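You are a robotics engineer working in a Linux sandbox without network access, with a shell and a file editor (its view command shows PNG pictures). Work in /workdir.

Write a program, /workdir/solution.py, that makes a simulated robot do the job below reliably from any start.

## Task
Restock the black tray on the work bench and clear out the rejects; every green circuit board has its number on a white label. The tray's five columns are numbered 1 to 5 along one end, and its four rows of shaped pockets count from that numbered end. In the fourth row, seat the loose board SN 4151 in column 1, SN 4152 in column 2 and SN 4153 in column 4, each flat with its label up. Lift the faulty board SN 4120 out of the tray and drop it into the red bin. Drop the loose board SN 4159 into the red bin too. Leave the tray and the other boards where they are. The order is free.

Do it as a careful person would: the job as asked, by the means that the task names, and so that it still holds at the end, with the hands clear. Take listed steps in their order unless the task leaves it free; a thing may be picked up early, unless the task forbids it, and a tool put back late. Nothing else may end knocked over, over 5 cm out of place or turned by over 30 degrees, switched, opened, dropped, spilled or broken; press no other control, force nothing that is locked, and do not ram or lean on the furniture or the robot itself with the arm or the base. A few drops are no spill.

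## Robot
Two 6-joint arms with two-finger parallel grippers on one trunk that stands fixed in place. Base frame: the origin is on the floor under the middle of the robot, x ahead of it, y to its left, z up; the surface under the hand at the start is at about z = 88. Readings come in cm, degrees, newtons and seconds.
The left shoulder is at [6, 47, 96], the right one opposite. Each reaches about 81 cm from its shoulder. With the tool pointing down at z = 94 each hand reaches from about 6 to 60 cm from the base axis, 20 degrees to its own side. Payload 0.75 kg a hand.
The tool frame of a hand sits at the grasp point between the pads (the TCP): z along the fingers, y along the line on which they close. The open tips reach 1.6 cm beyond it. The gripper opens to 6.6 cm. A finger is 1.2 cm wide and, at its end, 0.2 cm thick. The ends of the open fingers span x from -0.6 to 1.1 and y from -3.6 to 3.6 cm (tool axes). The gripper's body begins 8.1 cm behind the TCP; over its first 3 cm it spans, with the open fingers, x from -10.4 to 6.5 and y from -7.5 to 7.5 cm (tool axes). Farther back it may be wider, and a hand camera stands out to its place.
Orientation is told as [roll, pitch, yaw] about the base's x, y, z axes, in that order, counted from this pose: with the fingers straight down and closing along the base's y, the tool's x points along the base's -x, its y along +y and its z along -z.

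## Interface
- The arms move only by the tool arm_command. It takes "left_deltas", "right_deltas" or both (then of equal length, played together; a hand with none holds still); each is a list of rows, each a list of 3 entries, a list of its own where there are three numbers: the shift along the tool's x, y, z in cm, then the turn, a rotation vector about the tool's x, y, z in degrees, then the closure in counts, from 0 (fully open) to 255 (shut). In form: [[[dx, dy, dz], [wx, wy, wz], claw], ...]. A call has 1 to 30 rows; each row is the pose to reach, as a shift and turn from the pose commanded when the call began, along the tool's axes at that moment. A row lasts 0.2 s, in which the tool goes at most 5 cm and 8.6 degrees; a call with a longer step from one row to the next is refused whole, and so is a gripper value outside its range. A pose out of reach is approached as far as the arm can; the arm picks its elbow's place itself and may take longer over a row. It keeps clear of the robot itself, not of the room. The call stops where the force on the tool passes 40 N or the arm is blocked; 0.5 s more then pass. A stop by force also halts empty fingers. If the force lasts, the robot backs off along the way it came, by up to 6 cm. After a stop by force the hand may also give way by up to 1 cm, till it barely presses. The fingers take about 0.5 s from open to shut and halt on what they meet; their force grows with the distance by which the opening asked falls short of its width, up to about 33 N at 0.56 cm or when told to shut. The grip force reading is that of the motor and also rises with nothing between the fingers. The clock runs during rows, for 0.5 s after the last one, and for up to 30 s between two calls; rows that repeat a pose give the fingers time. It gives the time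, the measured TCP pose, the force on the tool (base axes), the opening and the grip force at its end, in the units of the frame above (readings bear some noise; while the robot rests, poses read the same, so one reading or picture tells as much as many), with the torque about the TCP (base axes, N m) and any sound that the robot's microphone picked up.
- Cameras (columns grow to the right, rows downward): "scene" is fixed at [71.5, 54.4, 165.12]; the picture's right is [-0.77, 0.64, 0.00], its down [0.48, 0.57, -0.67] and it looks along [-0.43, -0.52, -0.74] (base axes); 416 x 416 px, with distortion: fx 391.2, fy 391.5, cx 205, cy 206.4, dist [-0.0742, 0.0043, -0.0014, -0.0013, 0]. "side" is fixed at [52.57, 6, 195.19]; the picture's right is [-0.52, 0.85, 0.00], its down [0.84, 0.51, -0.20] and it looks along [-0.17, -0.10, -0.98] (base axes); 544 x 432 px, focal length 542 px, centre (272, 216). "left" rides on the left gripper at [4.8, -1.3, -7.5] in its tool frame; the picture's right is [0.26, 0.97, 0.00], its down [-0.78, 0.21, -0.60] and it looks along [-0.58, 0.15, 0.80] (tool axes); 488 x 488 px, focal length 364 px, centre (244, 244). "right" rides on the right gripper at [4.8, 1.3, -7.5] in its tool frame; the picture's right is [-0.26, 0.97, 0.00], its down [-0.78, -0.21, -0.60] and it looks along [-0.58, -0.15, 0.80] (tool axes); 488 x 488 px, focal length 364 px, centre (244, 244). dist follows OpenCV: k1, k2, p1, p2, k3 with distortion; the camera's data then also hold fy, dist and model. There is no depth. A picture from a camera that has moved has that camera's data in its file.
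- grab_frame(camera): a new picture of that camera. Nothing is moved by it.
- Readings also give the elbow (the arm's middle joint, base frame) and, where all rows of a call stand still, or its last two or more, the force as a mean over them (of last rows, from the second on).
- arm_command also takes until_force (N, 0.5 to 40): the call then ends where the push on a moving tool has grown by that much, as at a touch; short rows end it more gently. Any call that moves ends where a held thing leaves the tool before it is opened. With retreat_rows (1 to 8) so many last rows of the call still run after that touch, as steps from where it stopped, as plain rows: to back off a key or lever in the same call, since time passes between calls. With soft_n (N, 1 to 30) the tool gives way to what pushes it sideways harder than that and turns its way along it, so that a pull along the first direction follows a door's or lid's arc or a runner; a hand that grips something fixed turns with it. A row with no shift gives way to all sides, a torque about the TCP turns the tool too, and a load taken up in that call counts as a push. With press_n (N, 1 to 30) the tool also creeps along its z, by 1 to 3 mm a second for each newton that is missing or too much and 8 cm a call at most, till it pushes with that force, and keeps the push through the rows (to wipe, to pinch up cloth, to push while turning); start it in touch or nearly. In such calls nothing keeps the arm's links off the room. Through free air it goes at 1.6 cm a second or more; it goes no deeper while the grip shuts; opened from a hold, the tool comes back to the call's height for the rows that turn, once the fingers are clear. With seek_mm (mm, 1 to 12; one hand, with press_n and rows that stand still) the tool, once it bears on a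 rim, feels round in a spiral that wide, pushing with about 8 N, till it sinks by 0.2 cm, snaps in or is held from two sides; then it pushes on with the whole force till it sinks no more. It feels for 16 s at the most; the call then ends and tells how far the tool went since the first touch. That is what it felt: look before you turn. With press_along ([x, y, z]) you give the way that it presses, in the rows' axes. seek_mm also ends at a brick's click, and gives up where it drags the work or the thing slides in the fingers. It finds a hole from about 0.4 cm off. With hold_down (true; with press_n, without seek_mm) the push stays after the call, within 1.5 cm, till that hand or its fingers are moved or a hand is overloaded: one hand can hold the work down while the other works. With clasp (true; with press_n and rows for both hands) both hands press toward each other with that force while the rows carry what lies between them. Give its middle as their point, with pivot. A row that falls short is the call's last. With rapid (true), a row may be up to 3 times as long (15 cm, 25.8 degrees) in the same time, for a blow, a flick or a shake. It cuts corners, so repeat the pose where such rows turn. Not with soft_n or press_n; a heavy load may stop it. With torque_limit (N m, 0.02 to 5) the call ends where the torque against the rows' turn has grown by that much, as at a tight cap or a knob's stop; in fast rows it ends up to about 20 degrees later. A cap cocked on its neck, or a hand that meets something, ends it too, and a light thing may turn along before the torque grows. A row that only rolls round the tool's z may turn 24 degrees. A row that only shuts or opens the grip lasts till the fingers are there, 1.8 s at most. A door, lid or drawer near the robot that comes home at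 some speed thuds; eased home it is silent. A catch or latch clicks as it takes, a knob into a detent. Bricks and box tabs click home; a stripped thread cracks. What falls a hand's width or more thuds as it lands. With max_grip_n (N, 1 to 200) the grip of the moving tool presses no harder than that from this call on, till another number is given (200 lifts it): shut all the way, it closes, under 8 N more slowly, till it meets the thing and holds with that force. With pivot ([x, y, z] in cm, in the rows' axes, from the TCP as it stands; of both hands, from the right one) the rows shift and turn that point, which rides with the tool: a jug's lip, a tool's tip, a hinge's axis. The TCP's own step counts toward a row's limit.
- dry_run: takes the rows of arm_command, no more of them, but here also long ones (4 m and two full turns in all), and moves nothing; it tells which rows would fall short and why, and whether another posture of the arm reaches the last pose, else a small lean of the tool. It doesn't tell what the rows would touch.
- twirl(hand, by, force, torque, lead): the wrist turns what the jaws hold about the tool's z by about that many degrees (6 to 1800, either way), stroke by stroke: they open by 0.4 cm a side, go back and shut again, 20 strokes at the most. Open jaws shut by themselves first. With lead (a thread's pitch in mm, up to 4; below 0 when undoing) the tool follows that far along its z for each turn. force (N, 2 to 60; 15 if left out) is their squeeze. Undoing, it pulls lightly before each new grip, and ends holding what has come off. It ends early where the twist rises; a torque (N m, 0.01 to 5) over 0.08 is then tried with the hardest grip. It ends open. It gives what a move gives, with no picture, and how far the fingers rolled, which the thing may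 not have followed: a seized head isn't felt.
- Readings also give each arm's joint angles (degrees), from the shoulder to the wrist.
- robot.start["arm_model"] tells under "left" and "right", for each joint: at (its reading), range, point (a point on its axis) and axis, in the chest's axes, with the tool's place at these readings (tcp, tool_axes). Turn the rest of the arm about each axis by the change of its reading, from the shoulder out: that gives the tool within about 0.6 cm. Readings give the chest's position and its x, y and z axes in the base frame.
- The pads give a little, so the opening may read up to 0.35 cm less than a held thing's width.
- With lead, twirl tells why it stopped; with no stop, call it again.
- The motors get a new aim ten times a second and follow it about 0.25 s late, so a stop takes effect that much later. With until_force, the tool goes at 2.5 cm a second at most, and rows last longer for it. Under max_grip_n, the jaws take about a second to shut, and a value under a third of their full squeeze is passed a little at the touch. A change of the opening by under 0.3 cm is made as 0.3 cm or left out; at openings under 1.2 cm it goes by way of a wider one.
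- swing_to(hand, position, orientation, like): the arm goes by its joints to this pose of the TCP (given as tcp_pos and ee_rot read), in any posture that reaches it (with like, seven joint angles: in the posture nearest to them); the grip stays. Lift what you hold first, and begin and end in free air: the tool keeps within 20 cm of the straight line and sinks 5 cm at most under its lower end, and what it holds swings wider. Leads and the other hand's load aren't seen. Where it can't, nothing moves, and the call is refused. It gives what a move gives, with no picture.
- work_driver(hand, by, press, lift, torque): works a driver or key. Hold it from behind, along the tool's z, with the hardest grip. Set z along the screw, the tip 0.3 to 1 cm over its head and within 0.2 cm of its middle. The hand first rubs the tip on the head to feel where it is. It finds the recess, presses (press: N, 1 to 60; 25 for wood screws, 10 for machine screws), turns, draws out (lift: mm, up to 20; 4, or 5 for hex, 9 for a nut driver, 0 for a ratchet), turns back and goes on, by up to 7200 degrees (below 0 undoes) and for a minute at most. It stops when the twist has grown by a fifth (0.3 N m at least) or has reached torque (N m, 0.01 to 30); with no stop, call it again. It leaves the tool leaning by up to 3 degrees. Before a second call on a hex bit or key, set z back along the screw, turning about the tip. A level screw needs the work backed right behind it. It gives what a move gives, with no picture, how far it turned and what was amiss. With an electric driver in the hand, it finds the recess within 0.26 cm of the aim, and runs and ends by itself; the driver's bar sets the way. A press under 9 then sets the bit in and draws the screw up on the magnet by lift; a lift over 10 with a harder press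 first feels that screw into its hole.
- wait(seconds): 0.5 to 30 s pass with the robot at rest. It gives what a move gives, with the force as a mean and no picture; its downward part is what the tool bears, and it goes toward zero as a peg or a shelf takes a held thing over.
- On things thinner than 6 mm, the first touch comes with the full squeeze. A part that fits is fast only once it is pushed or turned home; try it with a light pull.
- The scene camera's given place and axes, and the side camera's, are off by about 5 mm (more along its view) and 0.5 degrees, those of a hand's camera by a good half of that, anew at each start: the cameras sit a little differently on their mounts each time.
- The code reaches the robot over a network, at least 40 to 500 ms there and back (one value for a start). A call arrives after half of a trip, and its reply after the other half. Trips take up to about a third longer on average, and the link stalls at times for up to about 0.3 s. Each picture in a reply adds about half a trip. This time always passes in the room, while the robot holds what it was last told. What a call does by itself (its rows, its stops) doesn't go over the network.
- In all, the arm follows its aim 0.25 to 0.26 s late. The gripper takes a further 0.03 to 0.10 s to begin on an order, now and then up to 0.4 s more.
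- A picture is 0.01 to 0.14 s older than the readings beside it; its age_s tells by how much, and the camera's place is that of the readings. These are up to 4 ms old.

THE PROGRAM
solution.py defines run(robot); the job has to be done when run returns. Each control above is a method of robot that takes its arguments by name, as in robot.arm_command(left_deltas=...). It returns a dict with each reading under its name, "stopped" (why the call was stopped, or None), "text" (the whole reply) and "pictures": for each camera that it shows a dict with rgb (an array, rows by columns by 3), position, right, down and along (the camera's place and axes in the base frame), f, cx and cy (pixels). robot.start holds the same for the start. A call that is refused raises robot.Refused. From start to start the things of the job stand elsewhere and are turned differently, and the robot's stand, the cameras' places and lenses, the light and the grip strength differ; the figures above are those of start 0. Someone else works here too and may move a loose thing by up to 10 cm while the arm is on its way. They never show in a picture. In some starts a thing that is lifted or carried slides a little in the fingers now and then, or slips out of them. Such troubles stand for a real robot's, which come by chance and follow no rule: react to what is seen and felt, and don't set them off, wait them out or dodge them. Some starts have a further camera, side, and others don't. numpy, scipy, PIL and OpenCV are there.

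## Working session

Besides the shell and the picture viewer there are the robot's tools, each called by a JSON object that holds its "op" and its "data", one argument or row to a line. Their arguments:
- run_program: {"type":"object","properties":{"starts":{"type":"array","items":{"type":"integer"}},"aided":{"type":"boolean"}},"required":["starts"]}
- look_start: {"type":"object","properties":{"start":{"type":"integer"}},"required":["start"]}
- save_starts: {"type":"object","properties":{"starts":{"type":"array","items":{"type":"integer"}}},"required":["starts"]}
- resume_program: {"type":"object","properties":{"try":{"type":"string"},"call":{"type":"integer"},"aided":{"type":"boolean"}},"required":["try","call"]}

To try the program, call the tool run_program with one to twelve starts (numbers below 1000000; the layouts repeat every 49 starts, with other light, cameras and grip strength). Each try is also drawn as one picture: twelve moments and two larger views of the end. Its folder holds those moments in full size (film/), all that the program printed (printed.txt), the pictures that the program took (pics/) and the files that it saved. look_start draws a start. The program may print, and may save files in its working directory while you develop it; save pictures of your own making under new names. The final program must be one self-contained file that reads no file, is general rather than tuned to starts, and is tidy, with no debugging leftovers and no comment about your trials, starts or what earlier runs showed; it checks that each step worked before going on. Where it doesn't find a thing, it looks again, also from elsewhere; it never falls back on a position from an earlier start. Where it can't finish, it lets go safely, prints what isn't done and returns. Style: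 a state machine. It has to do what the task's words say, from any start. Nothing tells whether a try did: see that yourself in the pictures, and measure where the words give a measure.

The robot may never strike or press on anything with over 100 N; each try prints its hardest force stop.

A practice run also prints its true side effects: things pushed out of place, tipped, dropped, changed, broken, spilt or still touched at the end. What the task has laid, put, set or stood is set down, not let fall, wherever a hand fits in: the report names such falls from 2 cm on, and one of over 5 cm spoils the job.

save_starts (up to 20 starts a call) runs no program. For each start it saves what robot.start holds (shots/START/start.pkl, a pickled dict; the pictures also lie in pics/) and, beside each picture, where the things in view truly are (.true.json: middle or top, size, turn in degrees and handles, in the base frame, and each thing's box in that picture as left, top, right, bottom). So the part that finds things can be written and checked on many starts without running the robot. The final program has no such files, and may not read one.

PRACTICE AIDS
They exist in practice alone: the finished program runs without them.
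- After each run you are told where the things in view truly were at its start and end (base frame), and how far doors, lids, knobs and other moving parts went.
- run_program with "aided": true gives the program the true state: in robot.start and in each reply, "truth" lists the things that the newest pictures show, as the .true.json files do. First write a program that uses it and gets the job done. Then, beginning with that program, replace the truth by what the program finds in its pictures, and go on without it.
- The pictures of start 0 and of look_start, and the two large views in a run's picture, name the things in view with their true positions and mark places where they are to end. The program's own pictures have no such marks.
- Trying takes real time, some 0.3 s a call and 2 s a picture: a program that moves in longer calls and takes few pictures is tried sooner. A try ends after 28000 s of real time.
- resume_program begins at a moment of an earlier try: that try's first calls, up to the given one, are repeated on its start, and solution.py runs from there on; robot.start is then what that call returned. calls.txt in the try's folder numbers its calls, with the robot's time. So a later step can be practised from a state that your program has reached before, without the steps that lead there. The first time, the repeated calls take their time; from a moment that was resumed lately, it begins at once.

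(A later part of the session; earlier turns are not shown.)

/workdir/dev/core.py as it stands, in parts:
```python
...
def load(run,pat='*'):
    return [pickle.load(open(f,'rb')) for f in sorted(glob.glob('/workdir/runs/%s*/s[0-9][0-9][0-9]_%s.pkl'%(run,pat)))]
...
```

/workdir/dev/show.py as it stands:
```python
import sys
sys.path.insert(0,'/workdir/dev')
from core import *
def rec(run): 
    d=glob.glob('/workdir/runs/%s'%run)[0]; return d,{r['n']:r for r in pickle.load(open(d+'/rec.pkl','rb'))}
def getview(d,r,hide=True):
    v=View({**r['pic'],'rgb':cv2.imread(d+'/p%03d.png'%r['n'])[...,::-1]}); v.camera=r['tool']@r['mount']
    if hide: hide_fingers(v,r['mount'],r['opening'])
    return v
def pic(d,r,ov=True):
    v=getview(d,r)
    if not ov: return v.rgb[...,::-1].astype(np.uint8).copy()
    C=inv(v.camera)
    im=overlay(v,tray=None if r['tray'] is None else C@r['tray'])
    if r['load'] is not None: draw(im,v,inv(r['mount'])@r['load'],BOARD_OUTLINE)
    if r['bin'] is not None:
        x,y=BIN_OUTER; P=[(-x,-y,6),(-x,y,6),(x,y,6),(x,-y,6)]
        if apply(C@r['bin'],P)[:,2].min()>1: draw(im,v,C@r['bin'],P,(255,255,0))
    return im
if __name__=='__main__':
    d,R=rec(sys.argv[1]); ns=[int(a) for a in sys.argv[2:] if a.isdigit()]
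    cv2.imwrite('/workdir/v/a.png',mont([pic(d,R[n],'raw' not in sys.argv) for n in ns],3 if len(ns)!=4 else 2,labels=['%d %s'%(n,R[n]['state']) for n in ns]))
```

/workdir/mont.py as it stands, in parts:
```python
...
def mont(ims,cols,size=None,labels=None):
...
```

```bash
cd /workdir && grep -v "play n" runs/016_start27/log.txt | sed -n '/PREPARE/,$p' | cut -c1-210 | head -42
```

```text
  46  332.9 PREPARE 4153
  46  332.9     grip ('left', '31.6 3.80', '[0. 0. 0.] w4[  1.1 -16.    0.2]', array([0.94, 1.26, 6.71, 9.96]))
  48  338.5   p18 l tcp[ 34.     6.05 102.99] op6.60 tray d[-0.    0.1  -0.21] 0.16 sd[0.02 0.01 0.03] 
  50  341.4   p19 l tcp[39.74  3.33 99.82] op6.60 tray d[-0.   -0.03  0.07] 0.13 sd[0.02 0.03 0.05] 
  50  341.4     green 0.0
  50  341.4 APPROACH 4153
  52  345.8   p20 l tcp[48.   21.64 99.08] op6.60 tray d[-0.1  -0.05  0.04] 0.29 sd[0.07 0.1  0.1 ] 
  52  345.8     watch False 4153 [45.01 23.03 88.44] rpy[ 0.  -0.4  9. ] d0.00 tip [0.18 0.14 8.52] w4[  1.9 -16.8  -0. ]
  53  348.0     regrip 31.7 3.82 [-0. -0.  0.] w4[  1.2 -15.9   0.2] [0.91 1.26 6.71 9.93] in pocket [ 7.74 10.57 -3.14]
  53  348.0 TAKE 4153
  56  352.4   p21 l tcp[47.79 21.72 93.36] op3.80 
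  56  352.4     watch True 4153 [44.94 23.05 88.39] rpy[0.4 0.5 8.8] d0.09 tip [ 0.04 -0.03  2.91] w4[  0.3 -17.1   0.6]
  62  360.2   p22 l tcp[47.86 21.7  91.74] op3.80 
  62  360.2     watch True 4153 [44.93 23.06 88.36] rpy[0.  0.2 8.9] d0.03 tip [0.08 0.01 1.29] w4[  2.1 -15.1   0.1]
  66  364.4   p23 l tcp[47.86 21.74 91.58] op3.80 
  66  364.4     watch True 4153 [44.93 23.03 88.39] rpy[0.1 0.1 8.9] d0.04 tip [0.01 0.04 1.1 ] w4[  2.  -15.    0.4]
  68  366.5   p24 l tcp[47.76 21.8  90.44] op3.80 
  68  366.5     watch True 4153 [44.95 23.05 88.37] rpy[-0.   0.3  8.9] d0.03 tip [-0.05 -0.04 -0.02] w4[  1.1 -15.5   0.3]
  69  368.5 LIFT 4153
  71  370.8   p25 l tcp[47.61 21.94 91.69] op2.47 tip@board[ 0.05 -0.01 -0.13] w4[  1.8 -15.5   6.7] 
  71  370.8 CARRY_TO_POCKET 4153
  74  378.4   p26 l tcp[40.06  3.51 99.91] op2.47 tray d[-0.    0.01  0.  ] 0.02 sd[0.03 0.03 0.05] tip@board[ 0.05 -0.01 -0.13] w4[  1.8 -15.6   6.7] 
  74  378.4 LINE_UP 4153
  76  381.0   p27 l tcp[40.06  3.43 96.97] op2.47 tray d[0.01 0.05 0.03] 0.07 sd[0.02 0.03 0.04] tip@board[ 0.05 -0.01 -0.13] w4[  1.8 -15.6   6.7] 
  76  381.0     errors h3.20 mean [ 0.06 -0.07  0.23] max [0.07 0.09 0.25] zmin 0.19
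  78  383.4   p28 l tcp[39.97  3.57 95.26] op2.47 tray d[-0.    0.01 -0.02] 0.02 sd[0.02 0.03 0.03] tip@board[ 0.05 -0.01 -0.13] w4[  1.8 -15.6   6.7] 
  78  383.4     errors h1.75 mean [-0.03  0.06 -0.01] max [0.03 0.07 0.03] zmin -0.03
  78  383.4 INSERT 4153
  78  383.4     errors h0.00 mean [-0.03  0.06  1.74] max [0.03 0.07 1.75] zmin 1.72
  80  385.6   p29 l tcp[40.05  3.58 94.16] op2.47 tray d[0.02 0.   0.01] 0.04 sd[0.02 0.03 0.03] tip@board[ 0.05 -0.   -0.13] w4[  1.8 -15.6   6.7] 
  80  385.6     errors h-0.00 mean [0.04 0.04 0.62] max [0.05 0.07 0.65] zmin 0.57
  82  387.3   p30 l tcp[39.97  3.57 93.51] op2.47 tray d[-0.01  0.   -0.02] 0.01 sd[0.02 0.03 0.03] tip@board[ 0.04 -0.   -0.12] w4[  1.7 -15.6   6.7] 
  82  387.3     errors h0.00 mean [-0.02  0.02 -0.03] max [0.03 0.02 0.09] zmin -0.09
  82  387.3 RELEASE 4153
  86  394.2   p31 l tcp[39.94  3.54 99.44] op2.99 tray d[ 0.01 -0.07  0.01] 0.02 sd[0.02 0.03 0.04] 
  86  394.2     watch True 4153 [37.37  5.2  91.41] rpy[0.6 0.1 0. ] d0.15 tip [-0.12 -0.06  5.96] w4[  1.7 -16.4   7.1]
  86  394.2 REVIEW 4153
  86  394.2 INSPECT 4153
  89  398.9   p32 l tcp[ 35.1    4.73 100.48] op6.58 tray d[ 0.    0.02 -0.06] 0.06 sd[0.02 0.01 0.03] 
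  89  398.9     watch True 4153 [37.36  5.26 91.41] rpy[ 0.3 -0.  -0. ] d0.06 tip [-0.87  1.56  7.03] w0[-13.5   2.4   2.4]
  89  398.9 REVIEW 4153
  89  398.9 FINISH 4153
```

```bash
cd /workdir && sed -n '/LAY_ASIDE/,/INSPECT/p' runs/014_start23/log.txt | cut -c1-220; cat > dev/t37.py <<'E'
from show import *
ims=[]
for run,n in (('014_start23',25),('014_start23',26),('014_start23',30),('015_start33',22),('015_start33',30),('015_start33',14)):
    d,R=rec(run); ims.append(pic(d,R[n]))
    if n==26: print([t for t in R[n]['truth'] if 'test' in t['name']])
cv2.imwrite('v/a.png',mont(ims,3))
E
python3 dev/t37.py; python3 - <<'E'
import json,glob
for s in range(0,40):
    T={}
    for f in glob.glob('/workdir/shots/%d/pics/*.true.json'%s):
        j=json.load(open(f)); j=j if isinstance(j,list) else j.get('things',j)
        for t in j:
            if 'tester' in t['name'] or t['name']=='bench tray': T[t['name']]=(t.get('centre') or t.get('middle'),t.get('size'),t.get('yaw'))
    if s%3==0: print(s,T)
E
```

```text
  73  480.3 LAY_ASIDE 4153
  74  482.4       play n3 [-0.   -0.35 -1.68  0.01  2.03 -0.04] err [ 0.02 -0.05 -0.04  0.    0.05  0.04] s0 [-0.03 -0.9  -0.3   0.2  -0.06 -0.2 ] xyz [-0.01 -0.01  0.06]
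  75  486.5       play n15 [ -5.97  11.27 -16.29   0.36   8.85 -50.62] err [-0.26  0.04 -0.24  0.23  0.22 -0.18] s0 [-0.05 -0.85 -0.26  0.2   0.15 -0.2 ] xyz [0.07 0.1  0.09]
  76  490.5       play n15 [ -4.68  15.24 -24.75   0.2   13.33 -49.3 ] err [-0.21  0.87 -1.84  0.21  1.17 -0.2 ] s0 [ 0.06  0.86 -0.06 -0.03 -0.02 -0.02] xyz [0.2  0.04 0.16]
  77  494.0       play n12 [  0.21   0.1   15.03  -0.2  -14.55   0.25] err [ 0.09  0.22 -0.14  0.2  -0.27 -0.75] s0 [ 0.01  0.03  0.3  -0.01 -0.2  -0.  ] xyz [ 0.07 -0.18 -0.14]
  78  496.1       play n5 [ 0.    0.59  1.84  0.   -2.43  0.  ] err [-0.01 -1.33 -0.43 -0.    0.56 -0.4 ] s0 [ 0.11  0.68  0.3  -0.2   0.07  0.2 ] xyz [ 0.11 -0.03  1.39]
  79  496.9 STOPPED stopped in row 1 (left hand): the force on the tool passed its limit at 40 N (the readings are from after the stop); the commanded pose is now the measured one
  79  496.9 SETBACK lay_aside the left arm was stopped: stopped in row 1 (left hand): the force on the tool passed its limit at 40 N (the readings are from after the stop); the commanded pose is now the measured one
  79  496.9 RECOVER 4153
  80  499.2       play n6 [-0.   -0.78 -4.37 -0.    5.15 -0.03] err [ 0.04  0.58  0.39  0.08 -0.24  0.63] s0 [0. 0. 0. 0. 0. 0.] xyz [-0.1  -0.03 -0.7 ]
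  81  501.8       play n8 [  0.    -0.23 -10.45  -0.01  10.09  -0.04] err [-0.   -0.12 -0.22  0.01  0.17  0.14] s0 [-0.04 -0.9  -0.3  -0.1   0.2  -0.2 ] xyz [-0.    0.    0.22]
  81  501.8 INSPECT 4153
[{'name': 'tester power switch', 'centre': [59.7, 26.0, 96.6], 'handles': [[59.7, 26.0, 97.3]], 'moves': 'turns', 'axis': [0.0, 0.0, -1.0], 'pivot': [59.7, 26.0, 95.5], 'now': 0.0, 'shut_open': [0.0, 90.0]}]
0 {'bench tray': ([50.0, -0.4, 91.9], [42.0, 58.0, 7.5], 90.0), 'tester power switch': ([54.7, 26.0, 96.6], None, None)}
3 {'bench tray': ([50.0, -1.7, 91.7], [42.0, 58.0, 7.5], 90.0), 'tester power switch': ([54.7, 26.0, 96.6], None, None)}
6 {}
9 {'bench tray': ([50.0, -4.6, 91.7], [42.0, 58.0, 7.5], 90.0)}
12 {'bench tray': ([55.0, -8.6, 91.7], [42.0, 58.0, 7.5], 90.0), 'tester power switch': ([59.7, 21.0, 96.6], None, None)}
15 {'bench tray': ([50.0, -4.2, 91.7], [42.0, 58.0, 7.5], 90.0)}
18 {'bench tray': ([53.4, -7.0, 91.7], [42.0, 58.0, 7.5], 90.0)}
21 {'bench tray': ([57.8, 3.0, 91.7], [42.0, 58.0, 7.5], 90.0)}
24 {'tester power switch': ([54.7, 26.0, 96.6], None, None), 'bench tray': ([53.7, -7.0, 91.7], [42.0, 58.0, 7.5], 90.0)}
27 {}
30 {'bench tray': ([50.0, -7.8, 91.7], [42.0, 58.0, 7.5], 90.0)}
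33 {'bench tray': ([52.6, -12.0, 91.7], [42.0, 58.0, 7.5], 90.0)}
36 {'bench tray': ([50.0, 4.4, 91.9], [42.0, 58.0, 7.5], 90.0), 'tester power switch': ([54.7, 31.0, 96.6], None, None)}
39 {'bench tray': ([50.0, -4.5, 91.7], [42.0, 58.0, 7.5], 90.0)}
```

View /workdir/v/a.png

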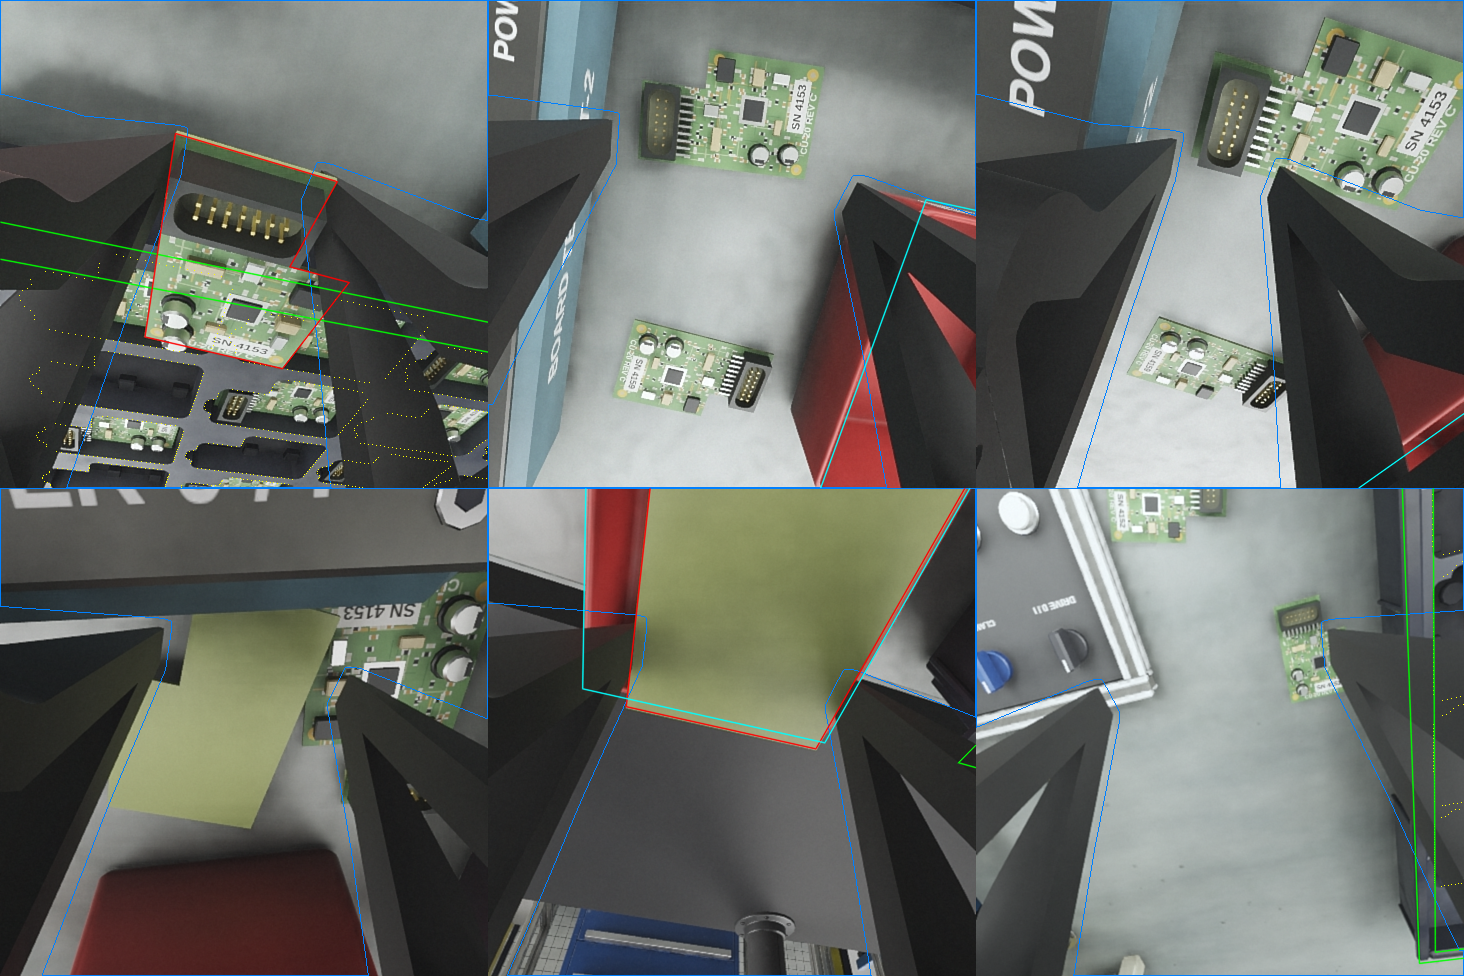

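```bash
cd /workdir && wc -l src/*.py && cat src/00_head.py src/10_geom.py src/20_view.py src/25_hand.py
```

```text
   24 src/00_head.py
  116 src/10_geom.py
  143 src/20_view.py
   75 src/25_hand.py
   58 src/28_label.py
  209 src/30_board.py
   83 src/40_tray.py
   76 src/45_bin.py
  233 src/50_arm.py
  191 src/60_scene.py
  156 src/65_grip.py
  565 src/70_job.py
 1929 total
"""Restocks the tray with three circuit boards and drops two rejects into the red bin.

The hand cameras find everything. The tray's pockets also serve to calibrate the arms' joints. Boards are held by their
connector, and each one is steered into its pocket with pictures that show the board and the pocket's rim together.
"""
import base64
import itertools
import math
from collections import namedtuple

import cv2
import numpy as np
from scipy.optimize import least_squares, minimize
from scipy.spatial.transform import Rotation

BIN = 'bin'
# Each board's number, whether it begins in the tray, and where it belongs: a pocket (row, column) or the bin.
ORDERS = [(4151, False, (4, 1)), (4152, False, (4, 2)), (4153, False, (4, 4)), (4159, False, BIN), (4120, True, BIN)]
BENCH = 88.0


class Setback(Exception):
    """A step didn't work."""

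# ---------------------------------------------------------------- geometry (cm, degrees)

def pose(R=None, p=(0, 0, 0)):
    T = np.eye(4)
    T[:3, :3] = np.eye(3) if R is None else R
    T[:3, 3] = p
    return T


def inv(T):
    return pose(T[:3, :3].T, -T[:3, :3].T @ T[:3, 3])


def apply(T, points):
    return np.asarray(points, float) @ T[:3, :3].T + T[:3, 3]


def turn(vector):
    """Rotation matrix of a rotation vector in degrees."""
    return cv2.Rodrigues(np.radians(np.asarray(vector, float)))[0]


def turn_vector(R):
    return Rotation.from_matrix(R[:3, :3]).as_rotvec(degrees=True)


def twist(v):
    """Pose of a small motion: three shifts, three turns in radians."""
    return pose(cv2.Rodrigues(np.asarray(v[3:6], float))[0], v[:3])


def flat(x, y, z, yaw):
    return pose(turn((0, 0, yaw)), (x, y, z))


def raised(T, height):
    return pose(T[:3, :3], T[:3, 3] + (0, 0, height))


def between(A, B, share):
    return pose(A[:3, :3] @ turn(share * turn_vector(A[:3, :3].T @ B[:3, :3])), A[:3, 3] + share * (B[:3, 3] - A[:3, 3]))


def rotation_of(axes):
    """The rotation whose x, y and z axes are these rounded rows."""
    u, _, v = np.linalg.svd(np.array(axes, float).T)
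    return u @ v


def yaw_of(T):
    return math.degrees(math.atan2(T[1, 0], T[0, 0]))


def tilt_of(T):
    return math.degrees(math.acos(np.clip(T[2, 2], -1, 1)))


def slope_of(T):
    return 90 - abs(90 - tilt_of(T))


def upturned(T):
    return T[2, 2] < 0


def wrap(angle):
    return (angle + 180) % 360 - 180


def gap(A, B):
    """Distance and angle between two poses."""
    return np.linalg.norm(A[:3, 3] - B[:3, 3]), np.linalg.norm(turn_vector(A[:3, :3].T @ B[:3, :3]))


def box_corners(x0, x1, y0, y1, z0, z1):
    return np.array([(x, y, z) for x in (x0, x1) for y in (y0, y1) for z in (z0, z1)], float)


def beyond(*excess):
    """Distance from a region, given by how much points exceed each of its bounds; below zero inside it."""
    excess = np.array(excess)
    return np.linalg.norm(np.maximum(excess, 0), axis=0) + np.minimum(excess.max(axis=0), 0)


def box_distance(points, *bounds):
    """Distance of points from a box, or from a rectangle if there are only four bounds."""
    return beyond(*(np.maximum(low - x, x - high) for x, low, high in zip(np.transpose(points), bounds[::2], bounds[1::2])))


def wall_distance(points, outer, inner, top):
    """The least distance of points from the walls of an open box, on that side of them where the lowest point is."""
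    flat_points = np.abs(points[:, :2])
    if np.all(flat_points[points[:, 2].argmin()] < np.add(outer, inner) / 2):
        beside = -beyond(*(flat_points - inner).T)
    else:
        beside = beyond(*(flat_points - outer).T)
    return beyond(beside, points[:, 2] - top).min()


def level_distance(a, b):
    return math.hypot(a[0] - b[0], a[1] - b[1])


def blur(image, sigma):
    return cv2.GaussianBlur(image, (0, 0), sigma) if sigma > 0.3 else image


def square(size):
    return np.ones((size, size), np.uint8)


def fill_hull(mask, pixels, value):
    pixels = np.clip(np.asarray(pixels), -1e4, 1e4)
    cv2.fillConvexPoly(mask, cv2.convexHull(np.round(pixels * 16).astype(np.int32)), value, shift=4)


# ---------------------------------------------------------------- pictures

class View:
    """One picture, without distortion. `camera` is its pose in the base frame, as far as it is known."""

    def __init__(self, picture):
        self.K = np.array([[picture['f'], 0, picture['cx'] - 0.5],
                           [0, picture.get('fy', picture['f']), picture['cy'] - 0.5], [0, 0, 1.0]])
        rgb = np.ascontiguousarray(picture['rgb'])
        if picture.get('dist') is not None:
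            rgb = cv2.undistort(rgb, self.K, np.asarray(picture['dist'], float))
        self.rgb = rgb.astype(np.float32)
        self.size = rgb.shape[1], rgb.shape[0]
        axes = np.array([picture['right'], picture['down'], picture['along']], float).T
        self.camera = pose(Rotation.from_matrix(axes).as_matrix(), picture['position'])
        self.clear = np.ones(rgb.shape[:2], np.uint8)
        self.features = features(self.rgb)
        self.green = (blur(self.features[..., 1], 3) > 0.035).astype(np.uint8)
        self.yellow, self.tint = yellowness(self.rgb)

    def pixels(self, points):
        """Pixels of points that are given in the camera's frame."""
        q = np.asarray(points) @ self.K.T
        return q[..., :2] / np.maximum(q[..., 2:], 0.05)

    def shows(self, points):
        """Which of these points (camera frame) are well inside the picture and not behind the fingers."""
        at = self.pixels(points)
        shown = (points[:, 2] > 3) & np.all((at >= 6) & (at <= np.array(self.size) - 7), axis=1)
        shown[shown] = self.clear[at[shown, 1].astype(int), at[shown, 0].astype(int)] > 0
        return shown

    def on_level(self, pixels, z):
        """Where the rays through these pixels meet the height z."""
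        rays = np.c_[pixels, np.ones(len(pixels))] @ (self.camera[:3, :3] @ np.linalg.inv(self.K)).T
        return self.camera[:3, 3] + rays * ((z - self.camera[2, 3]) / np.minimum(rays[:, 2], -1e-3))[:, None]

    def rectify(self, image, T, grid, mode=cv2.INTER_LINEAR):
        """Resamples a picture on a grid in the plane z = 0 of the pose T (camera frame)."""
        H = self.K @ T[:3, [0, 1, 3]] @ grid.to_plane
        return cv2.warpPerspective(image, H, grid.size, flags=mode | cv2.WARP_INVERSE_MAP)

    def plain(self, level):
        """The smooth areas that are as yellow as the back of a board, at this level or more."""
        areas = ((self.tint > level) & (self.tint < 0.15)).astype(np.uint8)
        return cv2.dilate(cv2.morphologyEx(areas, cv2.MORPH_OPEN, square(9)), square(7)) * self.clear

    def green_area(self, T, x, y):
        """How many square cm of a rectangle with these half sides, about the pose T (base frame), look like a board."""
        return self.rectify(self.clear * self.green, inv(self.camera) @ T, Grid(-x, x, -y, y, 4), cv2.INTER_NEAREST).sum() / 16


class Grid:
    """Samples of a plane: rows run along its x, columns along its y."""

    def __init__(self, x0, x1, y0, y1, per_cm):
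        self.per_cm = per_cm
        self.size = round((y1 - y0) * per_cm), round((x1 - x0) * per_cm)
        step = 1 / per_cm
        self.to_plane = np.array([[0, step, x0 + step / 2], [step, 0, y0 + step / 2], [0, 0, 1]])
        self.y, self.x = np.meshgrid(y0 + step * (np.arange(self.size[0]) + 0.5),
                                     x0 + step * (np.arange(self.size[1]) + 0.5))

    def pixels(self, points):
        return (np.asarray(points)[:, 1::-1] - self.to_plane[1::-1, 2]) * self.per_cm


def features(rgb):
    """Two channels that depend little on the light: log brightness and greenness."""
    r, g, b = cv2.split(rgb)
    total = r + g + b
    return cv2.merge([np.log(total / 3 + 12), np.clip((g - (r + 3 * b) / 4) / (total + 90), 0, 0.12)])


def yellowness(rgb):
    """How yellow a picture is: as a logarithm to find edges in, and as a share of the brightness where it is smooth."""
    r, g, b = cv2.split(blur(rgb, 0.8))
    yellow, total = np.minimum(r, g) - b, r + g + b + 90
    smooth = cv2.morphologyEx(np.log(total), cv2.MORPH_GRADIENT, square(5)) < 0.1
    return np.log(np.maximum(yellow + 40, 25)), blur(yellow / total, 1.5) * (smooth & (g > 0.8 * r))


def edge_points(lines, spacing):
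    """Points and tangents along these lines of the plane z = 0."""
    points, tangents = [], []
    for line in lines:
        line = np.c_[line, np.zeros(len(line))]
        for a, b in zip(line, line[1:]):
            n = max(1, round(np.linalg.norm(b - a) / spacing))
            points += [a + (k + 0.5) / n * (b - a) for k in range(n)]
            tangents += [(b - a) / np.linalg.norm(b - a)] * n
    return np.array(points), np.array(tangents)


def find_edges(view, image, T, points, tangents, reach):
    """Looks, across each model edge, for the step from dark (left of the tangent) to bright.

    Gives the pixels found, the edges' normals in the picture and the heights of the steps."""
    at = view.pixels(apply(T, points))
    along = view.pixels(apply(T, points + 0.02 * tangents)) - at
    along /= np.linalg.norm(along, axis=1, keepdims=True) + 1e-9
    normals = np.c_[-along[:, 1], along[:, 0]]
    steps = np.arange(-reach - 3, reach + 4)
    line = at[:, None] + steps[:, None] * normals[:, None]
    profile = np.mean([np.exp(cv2.remap(image, (line + k * along[:, None]).astype(np.float32), None, cv2.INTER_LINEAR))
                       for k in (-1.5, 0, 1.5)], axis=0)
    bright, dark = profile[:, 3:-1] + 0.5 * profile[:, 4:], profile[:, 1:-3] + 0.5 * profile[:, :-4]
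    before, peak, after = ((bright - dark)[:, k:k + 2 * reach + 1] for k in range(3))
    step = np.log(bright / dark)[:, 1:-1] * (peak >= np.maximum(before, after))
    k = np.argmax(np.minimum(step, 0.3 + 0.1 * step) * (1 - 0.5 * (steps[3:-3] / reach) ** 2), axis=1)
    before, peak, after, step = (a[np.arange(len(k)), k] for a in (before, peak, after, step))
    offset = steps[k + 3] + np.clip(0.5 * (before - after) / np.minimum(before - 2 * peak + after, -1e-6), -1, 1)
    return at + offset[:, None] * normals, normals, step


def fit_edges(view, image, T, points, tangents, reaches, prior, shown):
    """Refines the pose T (camera frame) of an edge model; `shown` tells which of its points can be seen.

    Gives the pose, the points that were looked for, those that were found, and the pose's information matrix."""
    looked = found = np.zeros(len(points), bool)
    A = np.zeros((6, 6))
    for reach in reaches:
        looked = shown(T)
        found = np.zeros(len(points), bool)
        if looked.sum() < 12:
            break
        model = points[looked]
        target, normals, step = find_edges(view, image, T, model, tangents[looked], reach)
        for scale in (reach, 0.5 * reach, 0.3 * reach):
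            P = apply(T, model)
            at = view.pixels(P)
            error = np.sum((target - at) * normals, axis=1)
            weight = np.clip(step / 0.25, 0, 1) * np.clip(1 - (error / max(scale, 1.2)) ** 2, 0, 1) ** 2
            d = (normals @ view.K[:2] - np.outer(np.sum(normals * at, axis=1), [0, 0, 1])) / P[:, 2:] @ T[:3, :3]
            J = np.c_[d, np.cross(model, d)]
            A = (J.T * weight) @ J / max(scale / 2, 1) ** 2
            off = inv(T) @ prior[0]
            b = J.T @ (weight * error) / max(scale / 2, 1) ** 2 + prior[1] @ np.r_[off[:3, 3], np.radians(turn_vector(off))]
            T = T @ twist(np.linalg.solve(A + prior[1], b))
        found[looked] = (step > 0.1) & (np.abs(error) < 1.2)
    return T, looked, found, A


# ---------------------------------------------------------------- the hand (tool frame)

FULL_OPENING, EMPTY = 6.6, 0.6         # shut fingers hold no connector below the second opening
TIP = np.array([0.37, 0, 1.66])
PIVOT = TIP - (0, 0, 0.5)              # a held board swings about this point
WRIST = np.array([0, 0, -20.0])
# Sections of a finger: z, its span in x, and its span in y counted from half the opening.
FINGER = [(1.66, -0.2, 0.95, 0.0, 0.22), (-2.2, -1.4, 2.1, 0.28, 2.1), (-4.6, -2.2, 3.3, 0.4, 2.7),
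          (-6.0, -2.3, 2.8, 0.4, 2.7)]
FINGER_CORNERS = np.array([(x, y, z) for z, x0, x1, y0, y1 in FINGER for x in (x0, x1) for y in (y0, y1)])
FINGER_EDGES = np.vstack([(1 - u) * FINGER_CORNERS[:-4] + u * FINGER_CORNERS[4:] for u in np.r_[0:0.25:0.02, 0.3:1:7j]])
# Faces of the gripper's body that look toward the fingertips: spans in x and y, and z.
BODY_FACES = [(-2.7, 2.7, -7.5, 7.5, -8.0), (3.0, 6.5, -3.0, 3.0, -6.5), (-10.4, -4.0, -4.5, 4.5, -9.5)]
BODY = np.array([(x, y, z) for x0, x1, y0, y1, z in BODY_FACES
                 for x in np.linspace(x0, x1, 5) for y in np.linspace(y0, y1, 11)])
MOUNTS = {'left': pose(turn((-31.164, -23.989, 72.442)), (4.82, -1.29, -7.45)),
          'right': pose(turn((-25.691, -33.379, 100.8)), (4.82, 1.29, -7.45))}


def downward(pitch, yaw):
    """Orientation of a tool that points down; with a pitch above zero its camera looks more steeply."""
    return turn((0, 0, yaw)) @ turn((0, pitch, 0)) @ np.diag([-1.0, 1, -1])


def claw_for(opening):
    return round(255 * max(1 - opening / FULL_OPENING, 0))


def righting(tool):
    """The rotation vector that would make a leaning tool point straight down."""
    axis = np.cross(tool[:3, 2], (0, 0, -1))
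    return axis * (180 - tilt_of(tool)) / (np.linalg.norm(axis) + 1e-9)


def swung(load, angle):
    """A held board's pose after it has turned between the fingers."""
    R = turn((0, angle, 0))
    return pose(R, PIVOT - R @ PIVOT) @ load


def finger_points(opening, side, points):
    return (points + (0, opening / 2, 0)) * (1, side, 1)


def hand_points(opening):
    """Points on the gripper's body and on the edges of the fingers."""
    return np.vstack([BODY] + [finger_points(opening, side, FINGER_EDGES) for side in (-1, 1)])


def hide_fingers(view, mount, opening):
    """Marks the fingers in a hand camera's picture; `mount` is the camera's pose in the tool frame."""
    for side in (-1, 1):
        corners = finger_points(opening, side, FINGER_CORNERS)
        for k in range(0, len(corners) - 4, 4):
            fill_hull(view.clear, view.pixels(apply(inv(mount), corners[k:k + 8])), 0)
    view.clear = cv2.erode(view.clear, square(9))


def fit_mount(views, mount):
    """The camera's pose on the hand, from the outline of the open fingers; None if that isn't clear."""
    weights = [np.exp(4 * (blur(view.features[..., 0], 12) - 5)) for view in views]
    backlit = sum(w * view.features[..., 0] for w, view in zip(weights, views)) / sum(weights)
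    points, tangents = [], []
    for side in (-1, 1):
        back, front = np.array([(-0.15, side * 3.32, 1.66), (0.9, side * 3.32, 1.66)])
        flank = (0.78, side * 0.84, -3) if side * mount[1, 3] > 0 else (0.89, side * 0.22, -3)
        for a, b in ((back + (-0.89, side * 0.22, -3), back), (back, front), (front, front + flank)):
            points += [a + u * (b - a) for u in np.linspace(0.12, 0.88, 12)]
            tangents += [side * (a - b) / np.linalg.norm(a - b)] * 12
    points, tangents = np.array(points), np.array(tangents)
    prior = inv(mount), np.diag([1 / 0.3 ** 2] * 3 + [1 / 0.004 ** 2] * 3)
    fits = [fit_edges(views[0], backlit, flat(x, y, 0, 0) @ inv(mount), points, tangents, (16, 10, 6, 4, 3), prior,
                      lambda T: np.ones(len(points), bool)) for x, y in itertools.product(np.linspace(-0.7, 0.7, 5), repeat=2)]
    T, _, found, _ = max(fits, key=lambda fit: fit[2].sum())
    return inv(T) if found.reshape(6, 12).mean(axis=1).min() > 0.6 else None
```

```bash
cd /workdir && cat src/60_scene.py
```

```text
# ---------------------------------------------------------------- what is known about the bench

class Fix(namedtuple('Fix', 'arm joints seen covariance', defaults=[None])):
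    """A pose as a hand's camera saw it. In the base frame it follows the arm's latest calibration."""

    @property
    def camera(self):
        return self.arm.tool_at(self.joints) @ self.arm.mount

    @property
    def pose(self):
        return self.camera @ self.seen


class Board:
    def __init__(self):
        self.fix, self.evidence = None, np.zeros((4, 10))
        self.visits, self.missing = 0, False

    @property
    def pose(self):
        return self.fix.pose

    @property
    def place(self):
        return self.pose[:3, 3]

    @property
    def number(self):
        return number_from(self.evidence)

    def note(self, arm, view, T):
        self.fix, self.missing = Fix(arm, arm.joints, T), False
        self.evidence += read_label(view, T)


class Scene:
    """Takes the pictures and keeps track of the tray, the bin and the boards."""

    def __init__(self, robot, arms):
        self.robot, self.arms, self.finder = robot, arms, BoardFinder()
        self.bench, self.boards = BENCH, []
        self.bin, self.bin_sure = None, False
        self.tray_fix = None
        self.tray_seen = False                              # in the latest picture
        self.tray_fixes = []                                # what the calibration rests on
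        self.open_views = {arm: [] for arm in arms}         # kept until the camera's place on the hand is known

    @property
    def tray(self):
        return self.tray_fix.pose

    def look(self, arm):
        """A new picture of this hand's camera. It updates the held board and the tray."""
        view = View(self.robot.grab_frame(camera=arm.name)['pictures'][arm.name])
        if arm in self.open_views and arm.opening > FULL_OPENING - 0.08:
            self.open_views[arm] = self.open_views[arm][-9:] + [view]
            mount = fit_mount(self.open_views[arm], arm.mount)
            if mount is not None:
                arm.mount = mount
                del self.open_views[arm]
                self.calibrate()
        view.camera = arm.tool @ arm.mount
        hide_fingers(view, arm.mount, arm.opening)
        if arm.load is not None:
            self.follow_load(arm, view)
        self.tray_seen = self.tray_fix is not None and self.follow_tray(arm, view)
        return view

    def follow_load(self, arm, view):
        """Measures the held board, also where it has swung in the fingers, and marks what it hides.

        One that is held by its edges may show too little of itself; there the opening has to tell that it is held."""
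        def held(sighting):
            return sighting if sighting and np.linalg.norm(apply(arm.mount @ sighting.pose @ inv(arm.load), PIVOT) - PIVOT) < 1.5 else None
        sighting = held(self.finder.refine(view, inv(arm.mount) @ arm.load))
        for swing in sorted(range(-160, 181, 20), key=abs):
            if sighting is None or sighting.match < (0.8 if swing == 0 else 0):
                sighting = held(self.finder.measure(view, inv(arm.mount) @ swung(arm.load, swing))) or sighting
        if sighting:
            arm.load = arm.mount @ sighting.pose
        elif not upturned(arm.way.frame):
            raise Setback('the board is not in the fingers as it should be')
        outline = np.vstack([np.c_[BOARD_OUTLINE, np.full(6, z)] for z in (0, -BOARD_THICKNESS)])
        hidden = np.zeros_like(view.clear)
        for points in [outline[[0, 1, 4, 5, 6, 7, 10, 11]], outline[[1, 2, 3, 4, 7, 8, 9, 10]]] + [box_corners(*part) for part in TALL_PARTS]:
            fill_hull(hidden, view.pixels(apply(inv(arm.mount) @ arm.load, points)), 1)
        view.clear[cv2.dilate(hidden, square(9)) > 0] = 0

    def follow_tray(self, arm, view):
        """Refines the tray's pose from the pocket rims in view; tells whether that worked."""
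        T = inv(view.camera) @ self.tray
        eye = inv(T)[:3, 3]
        shift, angle = gap(self.tray_fix.camera, view.camera) if self.tray_fix.arm is arm else (100, 100)
        doubt = min(0.01 + 0.008 * shift + 0.003 * angle, 0.6)
        covariance = self.tray_fix.covariance + spread(eye * (1, 1, 0), doubt, 1.5 * doubt)
        for reaches, extra in (((4, 3), 0), ((9, 5, 3), 0.2), ((18, 10, 5, 3), 0.6)):
            if extra or doubt < 0.06:
                fitted, looked, found, posterior = fit_pockets(view, T, POCKETS, reaches, covariance + spread(eye * (1, 1, 0), extra, extra))
                if looked.sum() < 12:
                    break
                if found.sum() > max(0.65 * looked.sum(), 10 + 100 * extra):
                    self.tray_fix = Fix(arm, arm.joints, fitted, posterior)
                    return True
        return False

    def search(self, view):
        return self.finder.search(view, self.bench + np.array([BOARD_THICKNESS, INSERT_HEIGHT - 0.5, INSERT_HEIGHT + TRAY_RIM]))

    def search_tray(self, arm, view, sightings):
        """Finds the tray afresh."""
        T = find_tray(view, sightings, self.tray_fix and inv(view.camera) @ self.tray)
        if T is not None:
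            self.tray_fix = Fix(arm, arm.joints, T, spread(inv(T)[:3, 3] * (1, 1, 0), 0.3, 0.5))
            self.tray_seen = self.follow_tray(arm, view)

    def spot_bin(self, views):
        """Updates the bin; tells whether these pictures show it beyond doubt."""
        self.bin, self.bin_sure = find_bin(views, self.bench) or (self.bin, False)
        return self.bin_sure

    def scan(self, arm, view):
        """Takes in all that a picture shows."""
        sightings = self.search(view)
        if not self.tray_seen:
            self.search_tray(arm, view, sightings)
        if not self.bin_sure:
            self.spot_bin([view])
        for sighting in sightings:
            if np.linalg.norm(sighting.pose[:3, 3]) < 48:
                T = view.camera @ sighting.pose
                board = next((b for b in self.boards if np.all(np.less(gap(b.pose, T), (3, 25)))), None)
                if board is None:
                    board = Board()
                    self.boards.append(board)
                board.note(arm, view, sighting.pose)

    def watch(self, arm, view, board):
        """Measures a board where it is expected; tells whether it is there."""
        expected = inv(view.camera) @ board.pose
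        sightings = [self.finder.refine(view, expected)]
        if sightings[0] is None or sightings[0].match < 0.8:
            sightings.append(self.finder.measure(view, expected))
        best = max(filter(None, sightings), key=lambda s: s.match, default=None)
        if best is None or best.match < 0.65 or gap(best.pose, expected)[0] > 3:
            return False
        board.note(arm, view, best.pose)
        return True

    def calibrate(self):
        """Finds the joints' offsets that make all sightings of the tray agree on one pose, on a level bench."""
        def residuals(x):
            self.arms[0].offsets, self.arms[1].offsets, self.bench = x[:6], x[6:12], BENCH + x[12]
            tray = anchor @ twist(x[13:])
            errors = [x[:12] / 2.5, [x[12] / 0.4, (tray[2, 3] - self.bench - INSERT_HEIGHT) / 0.15], tray[2, :2] / 0.006]
            for fix in self.tray_fixes:
                T, point = fix.pose, inv(fix.seen)[:3, 3] * (1, 1, 0)
                errors += [(apply(T, point) - apply(tray, point)) / 0.15, turn_vector(inv(tray) @ T) / 0.25]
            return np.concatenate(errors)
        if self.tray_fixes:
            anchor = self.tray_fixes[-1].pose
            start = np.r_[self.arms[0].offsets, self.arms[1].offsets, self.bench - BENCH, np.zeros(6)]
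            return residuals(least_squares(residuals, start, loss='soft_l1', f_scale=2, x_scale='jac', max_nfev=20, ftol=1e-4).x)

    # -- where things are

    def pocket_of(self, board):
        """The pocket in which this board seems to lie, or None."""
        return next((p for p in POCKETS if np.all(np.less(gap(self.tray @ seat(*p), board.pose), (1.5, 15)))), None)

    def seated(self, board, pocket):
        """Whether the board lies flat on the supports of this pocket."""
        corners = apply(inv(self.tray @ seat(*pocket)) @ board.pose, BOARD_CORNERS)
        return np.abs(corners[:, :2] - BOARD_OUTLINE).max() < 0.8 and np.abs(corners[:, 2]).max() < 0.45

    def in_bin(self, board):
        if self.bin is None:
            return False
        return np.all(np.abs(apply(inv(self.bin), board.place)) < (*BIN_INNER, BIN_HEIGHT - 0.5))

    def covered(self, board):
        """Whether another board lies on this one."""
        return any(level_distance(other.place, board.place) < 7 and other.place[2] > board.place[2] + 0.4
                   for other in self.boards if not other.missing)

    def wall_room(self, points):
        """The least distance of these points from the walls of the tray and of the bin."""
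        room = wall_distance(apply(inv(self.tray), points), TRAY_OUTER, TRAY_INNER, TRAY_RIM)
        if self.bin is None:
            return room
        return min(room, wall_distance(apply(inv(self.bin), points), BIN_OUTER, BIN_INNER, BIN_HEIGHT))
```

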